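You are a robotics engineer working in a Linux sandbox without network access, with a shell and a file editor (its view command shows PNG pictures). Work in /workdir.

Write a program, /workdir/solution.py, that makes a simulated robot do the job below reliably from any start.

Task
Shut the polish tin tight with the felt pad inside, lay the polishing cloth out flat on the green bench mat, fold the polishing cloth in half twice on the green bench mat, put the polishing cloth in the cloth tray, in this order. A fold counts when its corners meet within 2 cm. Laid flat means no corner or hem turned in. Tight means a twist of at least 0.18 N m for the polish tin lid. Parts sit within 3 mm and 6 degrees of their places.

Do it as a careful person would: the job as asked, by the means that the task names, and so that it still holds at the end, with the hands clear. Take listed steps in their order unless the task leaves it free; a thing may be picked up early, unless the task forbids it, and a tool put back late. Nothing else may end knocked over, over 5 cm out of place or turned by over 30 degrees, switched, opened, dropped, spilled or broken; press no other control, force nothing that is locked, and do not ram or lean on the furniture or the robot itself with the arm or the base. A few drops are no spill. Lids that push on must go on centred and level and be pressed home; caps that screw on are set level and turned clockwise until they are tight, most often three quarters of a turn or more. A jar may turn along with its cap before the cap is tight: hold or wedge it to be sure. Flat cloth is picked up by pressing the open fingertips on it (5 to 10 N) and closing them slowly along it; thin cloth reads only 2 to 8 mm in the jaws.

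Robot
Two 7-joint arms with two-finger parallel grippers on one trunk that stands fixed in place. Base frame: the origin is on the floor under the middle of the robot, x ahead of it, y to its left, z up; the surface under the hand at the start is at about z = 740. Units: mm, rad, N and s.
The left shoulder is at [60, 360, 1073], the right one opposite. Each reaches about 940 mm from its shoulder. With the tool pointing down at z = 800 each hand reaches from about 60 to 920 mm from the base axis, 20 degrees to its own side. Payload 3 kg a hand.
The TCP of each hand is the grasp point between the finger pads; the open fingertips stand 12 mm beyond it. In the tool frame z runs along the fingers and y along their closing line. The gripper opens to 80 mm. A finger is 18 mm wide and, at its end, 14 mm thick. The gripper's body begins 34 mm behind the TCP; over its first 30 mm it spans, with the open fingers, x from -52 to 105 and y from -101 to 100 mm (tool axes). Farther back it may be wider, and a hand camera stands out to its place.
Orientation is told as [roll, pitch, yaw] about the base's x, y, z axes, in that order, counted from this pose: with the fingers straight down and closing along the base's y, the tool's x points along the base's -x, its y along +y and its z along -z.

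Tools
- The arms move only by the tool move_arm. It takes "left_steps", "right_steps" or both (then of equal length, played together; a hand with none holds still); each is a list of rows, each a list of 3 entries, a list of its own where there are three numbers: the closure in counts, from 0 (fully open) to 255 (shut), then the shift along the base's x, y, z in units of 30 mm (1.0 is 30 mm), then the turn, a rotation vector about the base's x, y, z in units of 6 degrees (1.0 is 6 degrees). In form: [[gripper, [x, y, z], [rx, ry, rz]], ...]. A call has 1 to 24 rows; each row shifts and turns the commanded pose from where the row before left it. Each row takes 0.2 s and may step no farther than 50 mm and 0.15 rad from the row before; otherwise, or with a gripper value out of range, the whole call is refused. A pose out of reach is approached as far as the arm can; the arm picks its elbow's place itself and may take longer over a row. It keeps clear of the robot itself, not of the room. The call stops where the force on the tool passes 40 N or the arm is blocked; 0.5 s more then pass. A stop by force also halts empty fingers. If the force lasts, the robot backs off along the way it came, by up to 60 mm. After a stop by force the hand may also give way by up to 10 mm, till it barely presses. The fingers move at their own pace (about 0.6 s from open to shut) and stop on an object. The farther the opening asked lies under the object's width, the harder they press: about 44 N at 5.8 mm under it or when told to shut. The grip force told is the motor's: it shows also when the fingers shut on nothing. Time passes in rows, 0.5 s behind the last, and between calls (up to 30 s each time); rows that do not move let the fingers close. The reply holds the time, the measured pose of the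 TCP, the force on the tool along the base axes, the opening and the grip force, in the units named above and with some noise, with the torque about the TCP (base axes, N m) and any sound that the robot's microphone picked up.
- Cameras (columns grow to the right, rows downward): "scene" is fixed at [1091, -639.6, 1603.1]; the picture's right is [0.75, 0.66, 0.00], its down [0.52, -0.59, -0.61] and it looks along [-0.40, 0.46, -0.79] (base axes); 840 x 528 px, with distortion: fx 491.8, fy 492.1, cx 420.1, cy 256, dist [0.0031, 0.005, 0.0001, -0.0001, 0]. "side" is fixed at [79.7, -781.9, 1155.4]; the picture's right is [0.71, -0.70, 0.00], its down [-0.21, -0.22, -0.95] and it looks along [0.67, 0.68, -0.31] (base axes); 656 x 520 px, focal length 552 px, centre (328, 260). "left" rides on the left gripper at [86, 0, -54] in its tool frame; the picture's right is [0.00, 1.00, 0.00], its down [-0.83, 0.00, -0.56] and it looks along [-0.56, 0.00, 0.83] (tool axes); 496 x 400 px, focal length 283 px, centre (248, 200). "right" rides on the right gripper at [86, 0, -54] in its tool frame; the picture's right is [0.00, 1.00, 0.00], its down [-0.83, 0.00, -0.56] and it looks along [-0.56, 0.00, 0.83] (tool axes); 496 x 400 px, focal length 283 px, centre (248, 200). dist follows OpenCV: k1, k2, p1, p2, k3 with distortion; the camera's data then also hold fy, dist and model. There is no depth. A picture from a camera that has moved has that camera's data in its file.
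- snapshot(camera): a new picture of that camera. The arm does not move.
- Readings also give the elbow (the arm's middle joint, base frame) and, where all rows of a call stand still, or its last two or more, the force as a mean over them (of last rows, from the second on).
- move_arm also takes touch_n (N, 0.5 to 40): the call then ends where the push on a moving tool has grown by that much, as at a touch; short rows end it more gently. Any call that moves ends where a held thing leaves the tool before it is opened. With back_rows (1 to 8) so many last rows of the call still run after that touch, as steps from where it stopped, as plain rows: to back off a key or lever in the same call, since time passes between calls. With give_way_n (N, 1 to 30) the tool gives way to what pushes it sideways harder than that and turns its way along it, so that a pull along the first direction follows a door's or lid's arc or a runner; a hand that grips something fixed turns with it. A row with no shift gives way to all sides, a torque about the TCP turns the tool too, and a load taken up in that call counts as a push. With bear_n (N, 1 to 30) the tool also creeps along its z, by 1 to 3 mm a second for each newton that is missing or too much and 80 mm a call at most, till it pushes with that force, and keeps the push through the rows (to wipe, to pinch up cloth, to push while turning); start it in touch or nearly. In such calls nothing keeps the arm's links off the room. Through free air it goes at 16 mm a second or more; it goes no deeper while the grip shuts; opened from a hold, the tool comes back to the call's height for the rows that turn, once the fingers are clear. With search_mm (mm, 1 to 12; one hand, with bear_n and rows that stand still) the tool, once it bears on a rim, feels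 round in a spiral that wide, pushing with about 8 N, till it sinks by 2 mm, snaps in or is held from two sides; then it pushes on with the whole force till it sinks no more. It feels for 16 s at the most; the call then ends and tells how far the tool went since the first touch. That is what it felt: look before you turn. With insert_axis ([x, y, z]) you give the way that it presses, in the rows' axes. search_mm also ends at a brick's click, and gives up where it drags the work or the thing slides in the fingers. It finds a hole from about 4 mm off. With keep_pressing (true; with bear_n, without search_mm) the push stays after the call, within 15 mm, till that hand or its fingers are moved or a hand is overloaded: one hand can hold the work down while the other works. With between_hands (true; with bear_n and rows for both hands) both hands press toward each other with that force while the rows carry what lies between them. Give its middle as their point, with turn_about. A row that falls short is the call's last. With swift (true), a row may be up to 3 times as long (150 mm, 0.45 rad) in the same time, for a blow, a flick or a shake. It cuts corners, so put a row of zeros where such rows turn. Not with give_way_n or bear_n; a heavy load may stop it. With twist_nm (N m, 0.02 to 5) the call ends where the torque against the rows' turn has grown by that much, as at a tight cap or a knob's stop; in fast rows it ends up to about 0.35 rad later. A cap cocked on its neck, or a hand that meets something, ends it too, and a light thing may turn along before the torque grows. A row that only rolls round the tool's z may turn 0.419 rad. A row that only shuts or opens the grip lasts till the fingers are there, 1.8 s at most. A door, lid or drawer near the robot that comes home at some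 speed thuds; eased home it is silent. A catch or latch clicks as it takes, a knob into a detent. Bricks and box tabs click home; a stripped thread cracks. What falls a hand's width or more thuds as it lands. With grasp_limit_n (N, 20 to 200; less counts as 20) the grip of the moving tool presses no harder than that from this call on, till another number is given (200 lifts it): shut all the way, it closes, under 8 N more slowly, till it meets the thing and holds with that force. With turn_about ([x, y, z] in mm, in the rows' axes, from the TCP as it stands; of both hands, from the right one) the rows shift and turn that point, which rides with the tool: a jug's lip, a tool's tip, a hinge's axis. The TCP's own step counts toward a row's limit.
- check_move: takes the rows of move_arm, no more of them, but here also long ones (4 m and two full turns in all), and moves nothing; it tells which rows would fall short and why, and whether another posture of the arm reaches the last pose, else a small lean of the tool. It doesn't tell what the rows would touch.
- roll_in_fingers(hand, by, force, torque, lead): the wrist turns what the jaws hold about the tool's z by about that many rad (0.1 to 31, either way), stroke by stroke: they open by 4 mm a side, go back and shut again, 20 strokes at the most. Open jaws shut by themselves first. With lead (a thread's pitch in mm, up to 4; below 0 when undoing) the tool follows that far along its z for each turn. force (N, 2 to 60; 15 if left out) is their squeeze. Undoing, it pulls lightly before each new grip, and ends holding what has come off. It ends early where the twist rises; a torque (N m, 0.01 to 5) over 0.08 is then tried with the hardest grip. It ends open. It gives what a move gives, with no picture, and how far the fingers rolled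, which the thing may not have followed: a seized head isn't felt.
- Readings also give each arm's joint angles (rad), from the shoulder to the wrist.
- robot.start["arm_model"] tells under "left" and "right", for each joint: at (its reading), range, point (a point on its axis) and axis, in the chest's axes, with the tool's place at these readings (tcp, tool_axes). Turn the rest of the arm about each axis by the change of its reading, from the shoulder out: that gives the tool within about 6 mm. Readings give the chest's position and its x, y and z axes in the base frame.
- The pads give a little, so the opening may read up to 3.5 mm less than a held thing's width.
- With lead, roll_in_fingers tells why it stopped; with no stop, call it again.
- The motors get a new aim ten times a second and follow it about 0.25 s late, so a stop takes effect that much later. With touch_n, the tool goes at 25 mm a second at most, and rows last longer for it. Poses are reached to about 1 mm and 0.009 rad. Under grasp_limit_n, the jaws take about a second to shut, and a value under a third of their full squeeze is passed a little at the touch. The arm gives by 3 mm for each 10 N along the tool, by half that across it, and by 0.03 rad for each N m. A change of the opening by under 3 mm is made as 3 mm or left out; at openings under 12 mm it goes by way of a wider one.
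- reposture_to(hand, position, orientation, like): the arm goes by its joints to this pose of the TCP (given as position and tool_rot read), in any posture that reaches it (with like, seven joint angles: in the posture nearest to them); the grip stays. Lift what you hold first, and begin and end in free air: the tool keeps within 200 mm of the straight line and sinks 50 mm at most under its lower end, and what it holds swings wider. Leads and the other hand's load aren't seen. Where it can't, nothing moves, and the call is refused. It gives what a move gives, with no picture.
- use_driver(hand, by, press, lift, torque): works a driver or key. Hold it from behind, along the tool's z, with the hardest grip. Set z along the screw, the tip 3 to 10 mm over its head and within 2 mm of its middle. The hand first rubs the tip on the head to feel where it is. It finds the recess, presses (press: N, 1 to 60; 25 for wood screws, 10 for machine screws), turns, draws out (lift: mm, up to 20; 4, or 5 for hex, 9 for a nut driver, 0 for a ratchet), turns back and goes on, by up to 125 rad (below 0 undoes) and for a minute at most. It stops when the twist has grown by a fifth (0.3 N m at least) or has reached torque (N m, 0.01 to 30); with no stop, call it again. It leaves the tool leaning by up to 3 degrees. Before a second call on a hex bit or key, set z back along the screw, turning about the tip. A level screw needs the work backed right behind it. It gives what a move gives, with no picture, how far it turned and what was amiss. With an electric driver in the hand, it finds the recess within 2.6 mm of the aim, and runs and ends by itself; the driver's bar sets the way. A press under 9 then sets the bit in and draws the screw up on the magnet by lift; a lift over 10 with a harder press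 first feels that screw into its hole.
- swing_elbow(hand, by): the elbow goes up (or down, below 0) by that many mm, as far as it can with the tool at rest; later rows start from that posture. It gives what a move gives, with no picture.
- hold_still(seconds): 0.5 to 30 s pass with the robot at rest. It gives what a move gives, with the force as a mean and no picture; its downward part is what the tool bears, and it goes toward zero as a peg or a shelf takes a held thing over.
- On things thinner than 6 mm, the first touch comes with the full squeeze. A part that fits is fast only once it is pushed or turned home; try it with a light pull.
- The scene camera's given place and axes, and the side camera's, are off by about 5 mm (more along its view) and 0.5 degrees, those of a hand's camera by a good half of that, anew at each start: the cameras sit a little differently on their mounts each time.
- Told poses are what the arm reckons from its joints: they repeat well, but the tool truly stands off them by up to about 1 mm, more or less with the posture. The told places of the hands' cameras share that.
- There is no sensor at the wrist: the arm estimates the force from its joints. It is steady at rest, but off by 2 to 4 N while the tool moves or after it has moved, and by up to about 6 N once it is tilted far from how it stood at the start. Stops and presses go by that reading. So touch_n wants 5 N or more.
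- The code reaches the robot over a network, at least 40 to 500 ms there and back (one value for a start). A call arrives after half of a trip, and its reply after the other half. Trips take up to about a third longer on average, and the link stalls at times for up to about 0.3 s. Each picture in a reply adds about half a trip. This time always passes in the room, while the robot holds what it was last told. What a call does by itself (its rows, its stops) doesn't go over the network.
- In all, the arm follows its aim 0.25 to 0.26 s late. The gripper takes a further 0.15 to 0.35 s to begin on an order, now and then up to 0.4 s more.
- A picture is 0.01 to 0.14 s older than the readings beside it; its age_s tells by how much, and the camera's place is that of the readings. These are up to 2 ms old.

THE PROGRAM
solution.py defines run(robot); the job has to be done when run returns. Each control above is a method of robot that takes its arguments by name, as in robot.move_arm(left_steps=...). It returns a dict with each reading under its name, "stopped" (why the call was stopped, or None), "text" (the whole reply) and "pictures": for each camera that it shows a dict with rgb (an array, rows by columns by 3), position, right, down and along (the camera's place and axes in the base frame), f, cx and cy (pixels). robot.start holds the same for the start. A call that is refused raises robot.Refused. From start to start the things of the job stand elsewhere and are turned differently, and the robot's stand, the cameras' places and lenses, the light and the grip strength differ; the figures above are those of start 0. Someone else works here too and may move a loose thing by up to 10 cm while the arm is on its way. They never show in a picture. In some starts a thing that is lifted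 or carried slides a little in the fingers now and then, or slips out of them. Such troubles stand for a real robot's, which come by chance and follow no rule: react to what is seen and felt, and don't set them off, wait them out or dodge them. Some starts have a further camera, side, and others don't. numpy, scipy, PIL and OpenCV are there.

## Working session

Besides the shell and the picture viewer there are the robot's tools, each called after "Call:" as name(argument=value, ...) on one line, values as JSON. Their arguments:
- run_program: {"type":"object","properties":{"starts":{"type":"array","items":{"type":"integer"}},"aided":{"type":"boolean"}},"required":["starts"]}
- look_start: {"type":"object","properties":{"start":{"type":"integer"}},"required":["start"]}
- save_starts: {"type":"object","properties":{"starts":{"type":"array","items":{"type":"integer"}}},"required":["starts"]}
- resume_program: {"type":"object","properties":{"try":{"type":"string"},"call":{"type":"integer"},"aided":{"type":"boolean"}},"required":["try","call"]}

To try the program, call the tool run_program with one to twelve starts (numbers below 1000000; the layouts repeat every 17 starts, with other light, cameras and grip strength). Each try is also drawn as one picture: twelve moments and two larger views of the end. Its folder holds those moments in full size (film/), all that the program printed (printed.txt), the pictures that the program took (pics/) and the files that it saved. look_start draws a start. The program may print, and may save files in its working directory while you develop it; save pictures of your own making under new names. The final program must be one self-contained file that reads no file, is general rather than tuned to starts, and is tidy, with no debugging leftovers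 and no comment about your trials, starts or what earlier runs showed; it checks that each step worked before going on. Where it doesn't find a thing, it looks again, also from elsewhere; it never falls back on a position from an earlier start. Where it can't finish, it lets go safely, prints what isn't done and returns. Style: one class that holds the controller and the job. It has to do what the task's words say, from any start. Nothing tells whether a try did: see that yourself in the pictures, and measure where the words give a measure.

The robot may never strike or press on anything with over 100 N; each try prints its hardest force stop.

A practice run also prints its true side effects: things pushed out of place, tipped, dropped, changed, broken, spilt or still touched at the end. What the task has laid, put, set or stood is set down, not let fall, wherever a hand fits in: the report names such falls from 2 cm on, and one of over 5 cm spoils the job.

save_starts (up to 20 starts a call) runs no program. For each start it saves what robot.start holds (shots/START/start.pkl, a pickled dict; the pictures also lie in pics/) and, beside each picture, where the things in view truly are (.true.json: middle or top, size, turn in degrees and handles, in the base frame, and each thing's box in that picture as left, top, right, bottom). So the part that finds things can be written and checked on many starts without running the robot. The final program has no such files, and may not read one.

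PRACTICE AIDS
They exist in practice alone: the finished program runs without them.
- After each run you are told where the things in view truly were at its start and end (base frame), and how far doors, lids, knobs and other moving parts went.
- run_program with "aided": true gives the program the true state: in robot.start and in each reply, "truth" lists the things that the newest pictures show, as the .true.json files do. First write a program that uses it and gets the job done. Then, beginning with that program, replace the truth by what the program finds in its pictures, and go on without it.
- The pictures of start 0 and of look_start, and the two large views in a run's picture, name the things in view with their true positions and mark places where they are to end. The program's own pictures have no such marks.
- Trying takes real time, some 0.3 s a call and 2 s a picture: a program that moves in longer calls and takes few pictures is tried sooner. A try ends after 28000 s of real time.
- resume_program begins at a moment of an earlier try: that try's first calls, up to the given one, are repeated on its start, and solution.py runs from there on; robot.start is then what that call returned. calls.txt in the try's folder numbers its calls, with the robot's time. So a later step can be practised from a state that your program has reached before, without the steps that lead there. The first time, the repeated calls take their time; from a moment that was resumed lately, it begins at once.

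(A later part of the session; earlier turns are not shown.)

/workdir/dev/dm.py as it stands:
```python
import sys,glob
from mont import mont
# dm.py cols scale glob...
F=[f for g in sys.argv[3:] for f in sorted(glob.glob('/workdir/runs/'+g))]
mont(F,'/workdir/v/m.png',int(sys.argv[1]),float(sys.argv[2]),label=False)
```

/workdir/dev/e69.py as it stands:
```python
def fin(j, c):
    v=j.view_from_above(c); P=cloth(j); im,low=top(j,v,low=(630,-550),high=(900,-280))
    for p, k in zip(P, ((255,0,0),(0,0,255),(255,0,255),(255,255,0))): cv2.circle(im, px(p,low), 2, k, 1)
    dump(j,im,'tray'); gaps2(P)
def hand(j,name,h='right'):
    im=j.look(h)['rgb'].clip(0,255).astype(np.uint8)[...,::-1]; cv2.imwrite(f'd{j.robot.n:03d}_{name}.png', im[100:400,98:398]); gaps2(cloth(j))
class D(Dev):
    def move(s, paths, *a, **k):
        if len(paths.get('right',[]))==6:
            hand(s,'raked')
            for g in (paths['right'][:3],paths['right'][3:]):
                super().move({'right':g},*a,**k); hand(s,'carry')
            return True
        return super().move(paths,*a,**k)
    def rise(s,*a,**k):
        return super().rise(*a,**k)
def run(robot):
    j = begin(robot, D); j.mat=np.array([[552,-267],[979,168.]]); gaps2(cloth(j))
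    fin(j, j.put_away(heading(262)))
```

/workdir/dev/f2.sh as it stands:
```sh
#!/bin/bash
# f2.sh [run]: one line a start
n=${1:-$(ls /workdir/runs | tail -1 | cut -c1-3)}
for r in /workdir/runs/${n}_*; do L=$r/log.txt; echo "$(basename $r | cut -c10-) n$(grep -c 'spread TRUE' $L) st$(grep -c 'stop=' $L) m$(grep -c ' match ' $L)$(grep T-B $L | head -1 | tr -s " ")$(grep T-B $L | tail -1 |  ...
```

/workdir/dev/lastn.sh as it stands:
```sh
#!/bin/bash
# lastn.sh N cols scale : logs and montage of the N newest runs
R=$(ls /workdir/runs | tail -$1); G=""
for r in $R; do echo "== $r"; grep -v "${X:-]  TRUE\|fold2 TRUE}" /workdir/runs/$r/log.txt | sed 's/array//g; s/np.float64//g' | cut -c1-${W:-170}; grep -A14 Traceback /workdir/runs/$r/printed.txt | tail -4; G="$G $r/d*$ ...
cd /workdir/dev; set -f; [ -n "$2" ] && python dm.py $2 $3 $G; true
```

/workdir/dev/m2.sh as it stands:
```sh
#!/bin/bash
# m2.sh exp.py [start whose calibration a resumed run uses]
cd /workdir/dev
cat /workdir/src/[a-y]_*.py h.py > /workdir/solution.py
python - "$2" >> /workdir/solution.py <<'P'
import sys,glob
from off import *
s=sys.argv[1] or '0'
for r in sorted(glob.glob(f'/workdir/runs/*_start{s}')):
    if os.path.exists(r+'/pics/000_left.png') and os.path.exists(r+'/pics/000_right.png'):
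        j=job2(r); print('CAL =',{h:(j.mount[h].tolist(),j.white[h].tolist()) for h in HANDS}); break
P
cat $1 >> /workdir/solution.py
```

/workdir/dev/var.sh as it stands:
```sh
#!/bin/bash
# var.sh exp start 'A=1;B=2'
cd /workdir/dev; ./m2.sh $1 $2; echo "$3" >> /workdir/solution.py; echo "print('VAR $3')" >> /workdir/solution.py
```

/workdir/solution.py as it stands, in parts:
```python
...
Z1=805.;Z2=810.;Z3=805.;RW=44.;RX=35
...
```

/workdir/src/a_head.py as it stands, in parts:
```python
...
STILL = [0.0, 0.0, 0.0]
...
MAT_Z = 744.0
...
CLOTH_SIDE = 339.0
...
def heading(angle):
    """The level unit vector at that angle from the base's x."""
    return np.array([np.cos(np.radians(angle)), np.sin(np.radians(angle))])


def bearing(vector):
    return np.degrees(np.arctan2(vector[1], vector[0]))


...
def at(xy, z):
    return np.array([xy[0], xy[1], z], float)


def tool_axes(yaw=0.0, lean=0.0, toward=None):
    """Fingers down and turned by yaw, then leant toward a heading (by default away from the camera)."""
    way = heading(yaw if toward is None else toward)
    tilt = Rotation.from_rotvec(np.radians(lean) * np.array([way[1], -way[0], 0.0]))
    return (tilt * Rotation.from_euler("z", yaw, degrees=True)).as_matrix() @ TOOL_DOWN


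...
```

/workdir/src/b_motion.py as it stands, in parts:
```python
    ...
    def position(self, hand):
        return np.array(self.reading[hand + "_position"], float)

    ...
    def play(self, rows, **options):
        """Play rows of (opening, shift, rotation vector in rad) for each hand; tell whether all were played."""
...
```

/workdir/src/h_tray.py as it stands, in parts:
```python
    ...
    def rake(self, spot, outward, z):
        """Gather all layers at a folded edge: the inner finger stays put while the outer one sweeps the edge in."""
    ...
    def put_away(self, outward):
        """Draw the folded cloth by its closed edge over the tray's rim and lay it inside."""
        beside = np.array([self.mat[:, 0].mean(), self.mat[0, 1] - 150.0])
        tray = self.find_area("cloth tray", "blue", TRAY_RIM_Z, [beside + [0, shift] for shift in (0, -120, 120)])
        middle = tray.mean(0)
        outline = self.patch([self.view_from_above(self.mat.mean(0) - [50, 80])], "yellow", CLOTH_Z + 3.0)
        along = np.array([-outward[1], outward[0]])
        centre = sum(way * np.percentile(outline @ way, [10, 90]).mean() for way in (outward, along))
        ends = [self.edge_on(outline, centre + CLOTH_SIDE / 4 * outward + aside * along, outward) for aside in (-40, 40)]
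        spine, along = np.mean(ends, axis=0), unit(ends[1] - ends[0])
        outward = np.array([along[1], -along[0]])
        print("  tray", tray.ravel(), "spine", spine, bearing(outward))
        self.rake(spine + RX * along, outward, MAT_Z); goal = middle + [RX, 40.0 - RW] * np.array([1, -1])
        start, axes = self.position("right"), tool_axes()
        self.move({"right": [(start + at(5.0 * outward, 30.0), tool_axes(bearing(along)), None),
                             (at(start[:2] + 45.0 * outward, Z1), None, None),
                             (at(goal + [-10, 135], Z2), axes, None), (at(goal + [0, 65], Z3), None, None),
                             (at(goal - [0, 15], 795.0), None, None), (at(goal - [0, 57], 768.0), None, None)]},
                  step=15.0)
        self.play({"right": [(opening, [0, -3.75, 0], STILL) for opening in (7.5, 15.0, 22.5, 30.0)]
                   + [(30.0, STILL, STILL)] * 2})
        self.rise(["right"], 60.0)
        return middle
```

Call:
resume_program(try="098_start46", call=91, aided=true)

```text
start 46: the program ran to its end; ended at 214 s after 17 calls; force stops 0; side effects: none; picture: runs/109_start46/film.png
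truly, at the start (base frame, mm): polish tin middle [654.0, 242.0, 760.0], turned -108.0 degrees; felt pad middle [735.0, 303.0, 746.0], turned -108.0 degrees; polish tin lid middle [850.0, 252.0, 746.0], turned -105.0 degrees; polishing cloth middle [765.0, -29.0, 759.0], its own corners [[660.0, 30.0, 745.0], [696.0, -147.0, 745.0], [853.0, -96.0, 745.0], [822.0, 88.0, 745.0]], 33% lying open; green bench mat top [765.0, -50.0, 744.0], turned -90.0 degrees; cloth tray top [765.0, -415.0, 744.0], turned -90.0 degrees
truly, at the end (base frame, mm): polish tin middle [654.0, 242.0, 760.0], turned -108.0 degrees; felt pad middle [735.0, 303.0, 746.0], turned -108.0 degrees; polish tin lid middle [850.0, 252.0, 746.0], turned -105.0 degrees; polishing cloth middle [764.0, -396.0, 749.0], its own corners [[668.0, -329.0, 749.0], [683.0, -317.0, 746.0], [691.0, -315.0, 746.0], [684.0, -313.0, 748.0]], 27% lying open; green bench mat top [765.0, -50.0, 744.0], turned -90.0 degrees; cloth tray top [765.0, -415.0, 744.0], turned -90.0 degrees; cloth tray middle [765.0, -415.0, 755.0], turned -90.0 degrees
```

```bash
cd /workdir; dev/var.sh e69.py 46 'Z1=805.;Z2=810.;Z3=805.;RW=44.;RX=35'
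```

```text
(no output)
```

Call:
resume_program(try="098_start46", call=91, aided=true)

```text
start 46: the program ran to its end; ended at 213 s after 17 calls; force stops 0; side effects: none; picture: runs/110_start46/film.png
truly, at the start (base frame, mm): polish tin middle [654.0, 242.0, 760.0], turned -108.0 degrees; felt pad middle [735.0, 303.0, 746.0], turned -108.0 degrees; polish tin lid middle [850.0, 252.0, 746.0], turned -105.0 degrees; polishing cloth middle [765.0, -29.0, 759.0], its own corners [[660.0, 30.0, 745.0], [696.0, -147.0, 745.0], [853.0, -96.0, 745.0], [822.0, 88.0, 745.0]], 33% lying open; green bench mat top [765.0, -50.0, 744.0], turned -90.0 degrees; cloth tray top [765.0, -415.0, 744.0], turned -90.0 degrees
truly, at the end (base frame, mm): polish tin middle [654.0, 242.0, 760.0], turned -108.0 degrees; felt pad middle [735.0, 303.0, 746.0], turned -108.0 degrees; polish tin lid middle [850.0, 252.0, 746.0], turned -105.0 degrees; polishing cloth middle [776.0, -403.0, 749.0], its own corners [[696.0, -319.0, 750.0], [705.0, -313.0, 745.0], [712.0, -314.0, 747.0], [710.0, -309.0, 748.0]], 27% lying open; green bench mat top [765.0, -50.0, 744.0], turned -90.0 degrees; cloth tray top [765.0, -415.0, 744.0], turned -90.0 degrees; cloth tray middle [765.0, -415.0, 755.0], turned -90.0 degrees
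```

```bash
cd /workdir; X='TRUE\|tray \[' dev/lastn.sh 2 4 0.8
```

```text
== 109_start46
VAR Z1=795.;Z2=797.;Z3=797.;RW=52.;RX=0
     FOLD2 A(-8,2,z6) B(-1,-3,z1) C(6,-3,z3) D(2,5,z4) max 15.1
  raked 11.4 [ 689.9 -164.1  760.3]
     FOLD2 A(-9,1,z6) B(-1,-8,z1) C(7,-1,z3) D(3,7,z4) max 15.8
     FOLD2 A(-6,-8,z6) B(1,-4,z2) C(6,5,z3) D(-0,7,z5) max 18.1
     FOLD2 A(-12,-11,z6) B(1,1,z2) C(8,5,z2) D(2,6,z4) max 25.9
     FOLD2 A(-12,-12,z5) B(1,2,z2) C(9,5,z2) D(2,6,z4) max 27.1
== 110_start46
VAR Z1=805.;Z2=810.;Z3=805.;RW=44.;RX=35
     FOLD2 A(-8,2,z6) B(-1,-3,z1) C(6,-3,z3) D(2,5,z4) max 15.1
  raked 12.5 [ 723.9 -175.1  759.6]
     FOLD2 A(-6,3,z6) B(-0,-5,z2) C(6,-3,z2) D(1,5,z4) max 14.2
     FOLD2 A(-4,-3,z6) B(-1,-3,z2) C(4,-0,z3) D(1,7,z4) max 11.6
     FOLD2 A(-9,-5,z6) B(-1,-0,z1) C(6,-0,z3) D(4,6,z4) max 16.8
     FOLD2 A(-9,-7,z6) B(-1,1,z1) C(6,1,z3) D(4,5,z4) max 17.3
```

View /workdir/v/m.png

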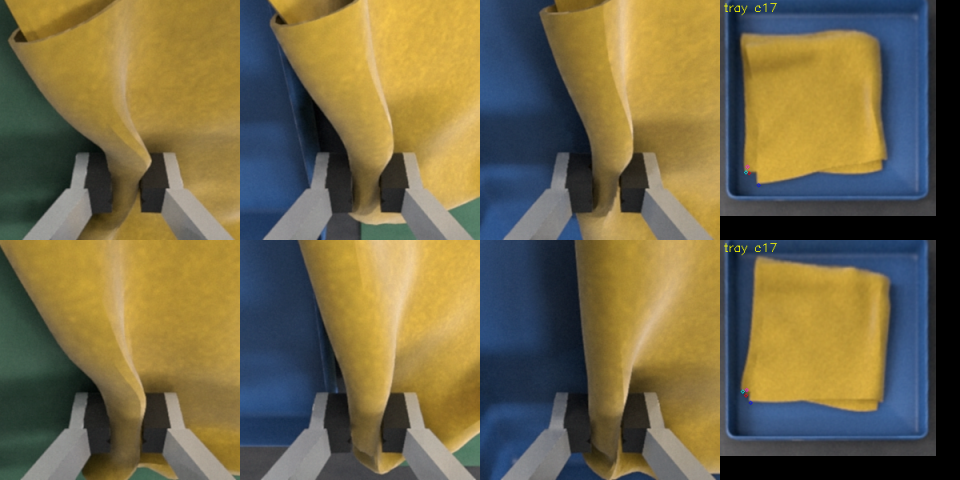

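```bash
cd /workdir; python - <<'E'
s=open('src/h_tray.py').read()
a=s.index("        self.rake(spine + RX")
s=s[:a]+'''        out = heading(bearing(outward) + RA)
        self.rake(spine + RX * along + RO * out, out, MAT_Z)
        start, axes = self.position("right"), tool_axes(RA)
        final = heading(RA - 90.0)
        goal = middle + [RX, -CLOTH_SIDE / 4] + (RO + 6.0 - RW) * final
        way = heading(WAY)
        self.move({"right": [(start + at(5.0 * out, 30.0), tool_axes(bearing(out) + 90.0), None),
                             (at(start[:2] + 40.0 * outward, Z1), None, None),
                             (at(goal - 150.0 * way, Z2), axes, None), (at(goal - 90.0 * way, Z3), None, None),
                             (at(goal - 35.0 * way, 795.0), None, None), (at(goal, 768.0), None, None)]},
                  step=15.0)
        self.play({"right": [(opening, at(3.75 * final, 0.0), STILL) for opening in (7.5, 15.0, 22.5, 30.0)]
                   + [(30.0, STILL, STILL)] * 2})
        self.rise(["right"], 60.0)
        return middle
'''
open('src/h_tray.py','w').write(s)
E
dev/var.sh e69.py 46 'Z1=805.;Z2=820.;Z3=815.;RW=44.;RX=55;RA=0;RO=0;WAY=-60'
```

```text
(no output)
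```

Call:
resume_program(try="098_start46", call=91, aided=true)

```text
start 46: the program ran to its end; ended at 213 s after 17 calls; force stops 0; side effects: none; picture: runs/111_start46/film.png
truly, at the start (base frame, mm): polish tin middle [654.0, 242.0, 760.0], turned -108.0 degrees; felt pad middle [735.0, 303.0, 746.0], turned -108.0 degrees; polish tin lid middle [850.0, 252.0, 746.0], turned -105.0 degrees; polishing cloth middle [765.0, -29.0, 759.0], its own corners [[660.0, 30.0, 745.0], [696.0, -147.0, 745.0], [853.0, -96.0, 745.0], [822.0, 88.0, 745.0]], 33% lying open; green bench mat top [765.0, -50.0, 744.0], turned -90.0 degrees; cloth tray top [765.0, -415.0, 744.0], turned -90.0 degrees
truly, at the end (base frame, mm): polish tin middle [654.0, 242.0, 760.0], turned -108.0 degrees; felt pad middle [735.0, 303.0, 746.0], turned -108.0 degrees; polish tin lid middle [850.0, 252.0, 746.0], turned -105.0 degrees; polishing cloth middle [773.0, -398.0, 748.0], its own corners [[693.0, -316.0, 750.0], [695.0, -312.0, 745.0], [703.0, -313.0, 747.0], [701.0, -310.0, 748.0]], 27% lying open; green bench mat top [765.0, -50.0, 744.0], turned -90.0 degrees; cloth tray top [765.0, -415.0, 744.0], turned -90.0 degrees; cloth tray middle [765.0, -415.0, 755.0], turned -90.0 degrees
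```

```bash
cd /workdir; dev/var.sh e69.py 46 'Z1=805.;Z2=820.;Z3=815.;RW=56.;RX=84;RA=45;RO=-3;WAY=-40'
```

```text
(no output)
```

Call:
resume_program(try="098_start46", call=91, aided=true)

```text
start 46: the program ran to its end; ended at 216 s after 17 calls; force stops 0; side effects: none; picture: runs/112_start46/film.png
truly, at the start (base frame, mm): polish tin middle [654.0, 242.0, 760.0], turned -108.0 degrees; felt pad middle [735.0, 303.0, 746.0], turned -108.0 degrees; polish tin lid middle [850.0, 252.0, 746.0], turned -105.0 degrees; polishing cloth middle [765.0, -29.0, 759.0], its own corners [[660.0, 30.0, 745.0], [696.0, -147.0, 745.0], [853.0, -96.0, 745.0], [822.0, 88.0, 745.0]], 33% lying open; green bench mat top [765.0, -50.0, 744.0], turned -90.0 degrees; cloth tray top [765.0, -415.0, 744.0], turned -90.0 degrees
truly, at the end (base frame, mm): polish tin middle [654.0, 242.0, 760.0], turned -108.0 degrees; felt pad middle [735.0, 303.0, 746.0], turned -108.0 degrees; polish tin lid middle [850.0, 252.0, 746.0], turned -105.0 degrees; polishing cloth middle [769.0, -405.0, 749.0], its own corners [[698.0, -319.0, 750.0], [693.0, -317.0, 745.0], [703.0, -318.0, 747.0], [703.0, -312.0, 749.0]], 26% lying open; green bench mat top [765.0, -50.0, 744.0], turned -90.0 degrees; cloth tray top [765.0, -415.0, 744.0], turned -90.0 degrees; cloth tray middle [765.0, -415.0, 755.0], turned -90.0 degrees
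```

```bash
cd /workdir; X='TRUE\|tray \[' dev/lastn.sh 2 4 0.8
```

```text
== 111_start46
VAR Z1=805.;Z2=820.;Z3=815.;RW=44.;RX=55;RA=0;RO=0;WAY=-60
     FOLD2 A(-8,2,z6) B(-1,-3,z1) C(6,-3,z3) D(2,5,z4) max 15.1
  raked 11.6 [ 744.4 -178.   759.8]
     FOLD2 A(-5,0,z6) B(-1,-3,z1) C(5,-2,z3) D(1,5,z4) max 10.3
     FOLD2 A(-2,0,z6) B(-4,-2,z1) C(3,-3,z3) D(3,4,z4) max 9.9
     FOLD2 A(-4,-4,z6) B(-3,-0,z1) C(4,1,z3) D(3,3,z4) max 10.2
     FOLD2 A(-4,-4,z6) B(-3,0,z1) C(5,0,z3) D(3,3,z4) max 10.9
== 112_start46
VAR Z1=805.;Z2=820.;Z3=815.;RW=56.;RX=84;RA=45;RO=-3;WAY=-40
     FOLD2 A(-8,2,z6) B(-1,-3,z1) C(6,-3,z3) D(2,5,z4) max 15.1
  raked 3.8 [ 735.7 -176.7  760.7]
     FOLD2 A(-6,1,z6) B(-1,-3,z1) C(6,-2,z3) D(1,5,z4) max 13.3
     FOLD2 A(-4,-0,z6) B(-5,-0,z1) C(4,-3,z3) D(5,3,z4) max 10.6
     FOLD2 A(-1,-3,z6) B(-7,-1,z1) C(4,-1,z3) D(4,5,z5) max 12.7
     FOLD2 A(-1,-3,z6) B(-6,-1,z1) C(4,-1,z3) D(3,5,z5) max 11.9
```

View /workdir/v/m.png

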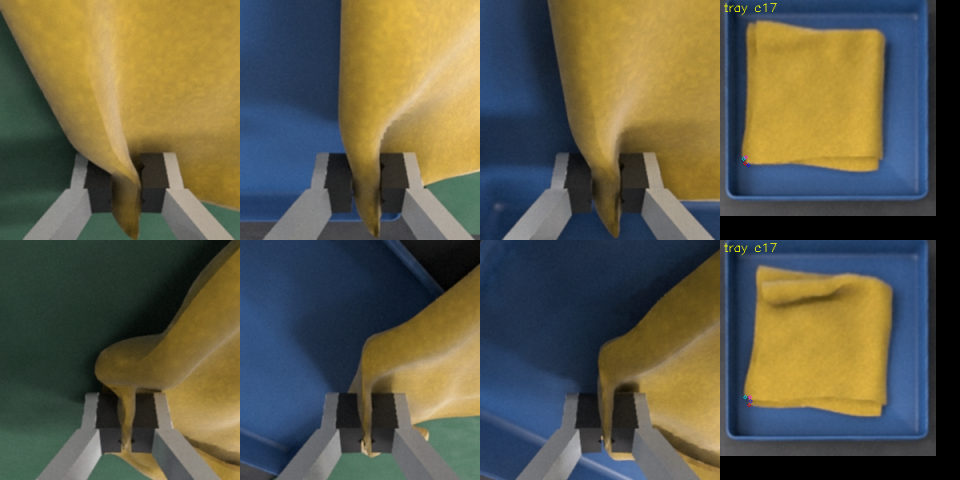

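```bash
cd /workdir; for n in 083 088 092 098; do grep -h VAR runs/${n}_*/log.txt | head -1; dev/f2.sh $n | sed 's/ n[0-9]* st[0-9]*//; s/MID[^ ]* p[0-9]* //' | cut -c1-190; done; for n in 084 085 086 087 089 090 091 093 094 095 096 097; do echo $(ls runs | grep ^$n) $(grep -h "VAR" runs/${n}_*/log.txt | cut -c4-) $(grep -h FOLD2 runs/${n}_*/log.txt | tail -1| sed 's/,z[-0-9]*//g'); done
```

```text
VAR INSET=20.0;LEAD=(4,4);WR=36.
19 m2 T-B [-5. 12.1] [-3.7 8.3] T-B [-4.7 1.6] [-3.5 -2.2] w A(-5,2) B(2,-12) C(-10,-2) D(13,12) max 27.0|
20 m2 T-B [-4.4 10.2] [-5. 8.9] T-B [-4.8 -1.5] [-3.5 -2.2] w A(-0,10) B(-1,-13) C(-1,1) D(2,2) max 23.7|
21 m2 T-B [-5. 12.1] [-3.1 9.5] T-B [-5.4 0.4] [-3.8 -1.2] w 
           ~~~~~~~~~~~~~~~~^^^^^^^^^^^^^^^^^^^
AssertionError
22 m2 T-B [-4.4 10.2] [-5.9 8.6] T-B [-5.7 -1.9] [-4.1 -3.4] w A(-10,-1) B(2,-14) C(-4,3) D(12,12) max 27.4|
23 m2 T-B [-3.1 9.5] [-4.4 7. ] T-B [-2.9 -0.9] [-3.5 -2.2] w A(-9,2) B(7,-5) C(1,1) D(2,2) max 18.7|
24 m2 T-B [-6.3 9.5] [-3.8 5.1] T-B [-5.4 0.4] [-2.9 -4.1] w A(-6,3) B(6,-11) C(-12,-3) D(12,11) max 27.0|
VAR INSET=12.0;LEAD=(5,5);WR=48.;FORCE=15.
25 m2 T-B [-4.3 13.3] [-4.4 10.2] T-B [-4.7 1.6] [-3.2 0. ] w 3.2 2.8 6.4 7.6 A(-13,4) B(4,-5) C(9,-4) D(0,4) max 22.9|
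26 m2 T-B [-5. 12.1] [-5.3 9.8] T-B [-9.2 -0.9] [-3.2 -3.1] w 2.6 2.9 6.4 7.5 A(-12,3) B(2,-5) C(7,-2) D(2,4) max 19.9|
27 m3 T-B [-6.3 3.2] [24. 0.4] T-B [-4.4 0.7] [-2.9 -0.9] w 1.7 6.5 8.0 A(-12,3) B(6,-5) C(8,-2) D(-3,4) max 20.6|
28 m2 T-B [-5.6 14. ] [-5. 8.9] T-B [-8.9 -1.8] [-3.8 -4.4] w 2.4 2.4 3.5 2.2 A(-9,0) B(2,-3) C(6,-1) D(1,3) max 14.6|
29 m2 T-B [-5.3 9.8] [-2.5 7.6] T-B [-5.4 -2.8] [-1.9 -3.8] w 2.8 2.5 3.9 2.2 A(-8,3) B(2,-4) C(5,-2) D(1,3) max 14.8|
30 m2 T-B [-3.7 11.4] [-4. 9.2] T-B [-7.6 -2.5] [-2.2 -2.8] w 2.5 3.0 4.6 1.6 A(4,3) B(-7,-8) C(-10,2) D(13,4) max 23.0|
VAR INSET=12.0;LEAD=(6,6);WR=48.;FORCE=2.5;OFF=dict(left=1.5,right=0.);W1=58.;SLIDE=28.;SLIDE1=35.
37 m2 T-B [-2.8 8.6] [-4.7 7.9] T-B [-2.5 -1.9] [-3.8 -1.2] w 2.7 2.7 3.0 7.0 A(10,8) B(-15,-9) C(-6,-5) D(11,6) max 30.2|
38 m2 T-B [-4.7 4.8] [-5.6 7.6] T-B [-3.8 -4.4] [-4.1 -3.4] w 3.1 2.5 4.1 2.3 A(-2,4) B(-4,-7) C(4,-1) D(2,4) max 12.6|
39 m2 T-B [-5. 8.9] [-6. 5.4] T-B [-6.7 -2.2] [-4.8 -4.7] w 3.1 2.6 3.1 9.6 A(7,11) B(2,-4) C(-7,-7) D(-3,0) max 22.8|
40 m2 T-B [-4.7 7.9] [-6.6 7.3] T-B [-4.8 -1.5] [-4.4 -2.5] w 2.6 3.5 2.4 4.6 A(0,12) B(-3,-16) C(-9,-3) D(11,7) max 28.2|
41 m2 T-B [-5. 8.9] [-10.7 7. ] T-B [-4.4 -2.5] [-8.3 -3.7] w 2.5 4.5 3.8 2.4 A(-1,6) B(-7,-13) C(4,-1) D(4,8) max 23.1|
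42 m2 T-B [-5. 8.9] [-5.9 8.6] T-B [-5.1 -0.6] [-3.8 -1.2] w 2.6 2.6 6.9 9.2 A(-4,5) B(-4,-8) C(-0,-2) D(8,5) max 17.3|
VAR INSET=12.0;LEAD=(4,0);WR=48.;FORCE=14.;OFF=dict(left=1.5,right=0.);W1=58.;SLIDE=26.;SLIDE1=35.
43 m4 T-B [0.4 8.5] [-6.3 9.5] T-B [-7.3 -3.4] [-1.6 -1.6] w 2.9 2.7 3.4 6.7 A(-14,1) B(3,-5) C(14,-2) D(-3,6) max 27.9|
44 m5 T-B [16.9 12.8] [-7.2 12.4] T-B [-12.9 4.2] [-4.4 3.8] w 3.6 2.7 4.8 2.1 A(-6,6) B(-6,-10) C(5,-2) D(6,5) max 19.2|
45 m4 T-B [15.3 14.4] [-6.2 15.9] T-B [-9.5 -3.1] [-3.8 -1.2] w 2.7 2.7 3.0 2.2 A(-1,7) B(-6,-12) C(6,-2) D(1,8) max 21.5|
46 m2 T-B [-5.9 8.6] [-9.1 8.6] T-B [-6.7 -2.2] [-7.3 -3.4] w 2.5 2.6 3.8 9.2 A(-8,2) B(-1,-3) C(6,-3) D(2,5) max 15.1|
47 m2 T-B [-2.8 8.6] [-4.4 7. ] T-B [-2.5 -1.9] [-2.5 -1.9] w 2.9 2.9 3.8 3.8 A(-3,4) B(-2,-10) C(2,-0) D(4,5) max 16.2|
48 m2 T-B [-4. 9.2] [-4.4 7. ] T-B [-6.3 -3.1] [-1.9 -3.8] w 2.7 2.7 3.8 2.3 A(-1,7) B(-7,-14) C(-1,-1) D(9,8) max 26.9|
084_start22 INSET=20.0;LEAD=(4,4);WR=36.
085_start22 INSET=12.0;LEAD=(4,4);WR=68.;WL=60.;FORCE=8. FOLD2 A(-4,5) B(0,-5) C(3,-4) D(1,4) max 12.0
086_start22 INSET=12.0;LEAD=(4,4);WR=68.;WL=60.;FORCE=15. FOLD2 A(-3,1) B(-0,-6) C(1,1) D(2,4) max 10.3
087_start22 INSET=12.0;LEAD=(4,4);WR=48.;WL=48.;FORCE=15. FOLD2 A(-9,2) B(1,-4) C(6,-1) D(2,3) max 15.2
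089_start31 089_start32 089_start33 089_start34 089_start35 089_start36 INSET=12.0;LEAD=(6,6);WR=48.;FORCE=15.;OFF=dict(left=-4.5,right=-1.) INSET=12.0;LEAD=(6,6);WR=48.;FORCE=15.;OFF=dict(left=-4.5,right=-1.) INSET=12.0;LEAD=(6,6);WR=48.;FORCE=15.;OFF=dict(left=-4.5,right=-1.) INSET=12.0;LEAD=(6,6);WR=48.;FORCE=15.;OFF=dict(left=-4.5,right=-1.) INSET=12.0;LEAD=(6,6);WR=48.;FORCE=15.;OFF=dict(left=-4.5,right=-1.) INSET=12.0;LEAD=(6,6);WR=48.;FORCE=15.;OFF=dict(left=-4.5,right=-1.) FOLD2 A(44,17) B(-8,-12) C(-21,14) D(-14,-19) max 69.5
090_start22 INSET=12.0;LEAD=(4,4);WR=48.;FORCE=15.;SLIDE=30. FOLD2 A(-2,4) B(-2,-4) C(4,-5) D(1,5) max 11.6
091_start22 INSET=15.0;LEAD=(0,0);WR=54.;FORCE=13.;SLIDE=15. FOLD2 A(-5,9) B(-6,-15) C(5,-1) D(7,7) max 25.6
093_start37 INSET=12.0;LEAD=(6,6);WR=48.;FORCE=0;BEAR=15.;W1=58.;SLIDE=22. FOLD2 A(24,11) B(-16,-9) C(-11,-5) D(3,2) max 45.6
094_start37 INSET=12.0;LEAD=(6,6);WR=48.;FORCE=4;BEAR=12.;W1=58.;SLIDE=22. FOLD2 A(13,5) B(-15,-7) C(-7,-2) D(9,4) max 30.2
095_start37 INSET=12.0;LEAD=(9,6);WR=56.;FORCE=4;BEAR=12.;W1=58.;SLIDE=22. FOLD2 A(13,4) B(-10,-12) C(-7,3) D(5,5) max 28.2
096_start37 INSET=12.0;LEAD=(4,1.5);WR=48.;FORCE=14.;W1=58.;SLIDE=22. FOLD2 A(-5,5) B(-2,-7) C(10,-3) D(-3,4) max 16.5
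097_start37 INSET=12.0;LEAD=(4,-2);WR=48.;FORCE=14.;W1=58.;SLIDE=22. FOLD2 A(-4,4) B(-2,-8) C(10,-2) D(-4,6) max 15.4
```

```bash
cd /workdir; grep -h "left the tool" runs/0[6-9]*/log.txt | cut -c1-230; grep -l "left the tool" runs/0[6-9]*/log.txt; grep -h "stop=" runs/09[28]*/log.txt | cut -c1-150 | head -12
```

```text
  [116] stop=stopped in row 4 (right hand): the held thing left the tool; ('l', [735.4, 119.4, 823.0], [0.6, 0.2, 1.5], 2.6) ('r', [743.7, -191.0, 823.2], [-0.2, -1.0, -0.2], 0.0) 
  [11] stop=stopped in row 1 (right hand): the held thing left the tool; ('l', [654.5, -23.4, 760.5], [-4.1, 2.6, 9.9], 30.8) ('r', [797.3, -71.6, 758.4], [-0.8, 0.1, 5.4], 30.8) 
  [89] stop=stopped in row 3 (right hand): the held thing left the tool; ('l', [644.9, -20.1, 799.0], [0.8, 1.1, -1.2], 2.1) ('r', [780.1, -71.9, 799.0], [-0.4, 0.1, 1.0], 0.0) 
  [106] stop=stopped in row 6 (left hand): the held thing left the tool;  ('l', [643.5, 18.1, 935.1], [-0.8, -0.7, 1.0], 0.0) ('r', [787.8, -3.2, 934.9], [-1.7, -0.2, 0.8], 0.0) 
  [105] stop=stopped in row 4 (right hand): the held thing left the tool; ('l', [644.7, -12.7, 813.9], [0.2, 1.0, -0.2], 2.2) ('r', [789.2, -67.7, 812.7], [1.2, -1.3, -0.6], 0.0) stops so far: 1, the hardest at 40 N
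runs/069_start5/log.txt
runs/076_start2/log.txt
runs/083_start20/log.txt
runs/083_start21/log.txt
runs/092_start40/log.txt
  [32] stop=None ('l', [892.6, 110.2, 760.6], [-2.9, 0.7, 6.2], 0.0) ('r', [800.8, -159.8, 762.2], [-0.3, -0.2, -1.0], 0.0) left hand OOR: row 4 (row 
  [13] stop=stopped in row 24 (left hand): the force on the tool passed  ('l', [589.7, 128.3, 756.4], [1.1, -0.4, 0.4], 0.0) stops so far: 1, the hard
  [105] stop=stopped in row 4 (right hand): the held thing left the tool; ('l', [644.7, -12.7, 813.9], [0.2, 1.0, -0.2], 2.2) ('r', [789.2, -67.7, 812
  [88] stop=stopped in row 3 (left hand): the force on the tool passed i ('l', [642.1, -17.2, 760.4], [-1.8, -0.7, 3.0], 48.0) ('r', [781.8, -72.5, 75
  [92] stop=stopped in row 1 (left hand): the force on the tool passed i ('l', [642.4, -18.3, 760.6], [1.6, -1.3, -0.5], 18.7) ('r', [784.0, -72.5, 75
  [97] stop=stopped in row 1 (left hand): the force on the tool passed i ('l', [643.8, -20.7, 760.9], [2.2, 0.6, 2.4], 3.8) ('r', [789.0, -71.9, 758.8
```

```bash
cd /workdir; grep -A4 "left the tool" runs/092_start40/log.txt runs/083_start20/log.txt -h | cut -c1-170; ls runs/092_start40/pics | tail -6 | tr '\n' ' '; ls runs/083_start20/pics | tail -6| tr '\n' ' '; python - <<'E'
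import cv2,glob,numpy as np
ims=[]
for r in ('092_start40','083_start20'):
    L=sorted(glob.glob(f'runs/{r}/pics/*_left.png'))[-1]; ims.append(cv2.imread(L))
    ims.append(cv2.resize(cv2.imread(sorted(glob.glob(f'runs/{r}/d*fold2.png'))[-1]),(400,400)))
cv2.imwrite('v/m.png',cv2.resize(np.hstack(ims),None,fx=0.75,fy=0.75))
E
```

```text
  [105] stop=stopped in row 4 (right hand): the held thing left the tool; ('l', [644.7, -12.7, 813.9], [0.2, 1.0, -0.2], 2.2) ('r', [789.2, -67.7, 812.7], [1.2, -1.3, -0.
  [106] HANG A(-19,139,z3) B(-12,-146,z2) C(-12,-144,z1) D(-15,138,z1)
  [112 t=215.2] fold2 TRUE (552,-37,5) (545,-64,1) (541,-50,3) (562,-43,4) open 0.2 top 797.0
  [112 t=215.2]  TRUE (552,-37,5) (545,-64,1) (541,-50,3) (562,-43,4) open 0.2 top 797.0
     FOLD2 A(0,12,z5) B(-3,-16,z1) C(-9,-3,z3) D(11,7,z4) max 28.2
--
  [89] stop=stopped in row 3 (right hand): the held thing left the tool; ('l', [644.9, -20.1, 799.0], [0.8, 1.1, -1.2], 2.1) ('r', [780.1, -71.9, 799.0], [-0.4, 0.1, 1.0]
  [90] HANG A(-22,151,z3) B(-15,-149,z3) C(-12,-148,z1) D(-17,145,z1)
  [96 t=190.2] fold2 TRUE (573,-31,5) (569,-54,1) (571,-40,3) (574,-40,4) open 0.19 top 791.0
  [96 t=190.2]  TRUE (573,-31,5) (569,-54,1) (571,-40,3) (574,-40,4) open 0.19 top 791.0
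     FOLD2 A(-0,10,z5) B(-1,-13,z1) C(-1,1,z3) D(2,2,z4) max 23.7
123_left.json 123_left.png 133_left.json 133_left.png 140_right.json 140_right.png 104_left.json 104_left.png 113_left.json 113_left.png 120_right.json 120_right.png 
```

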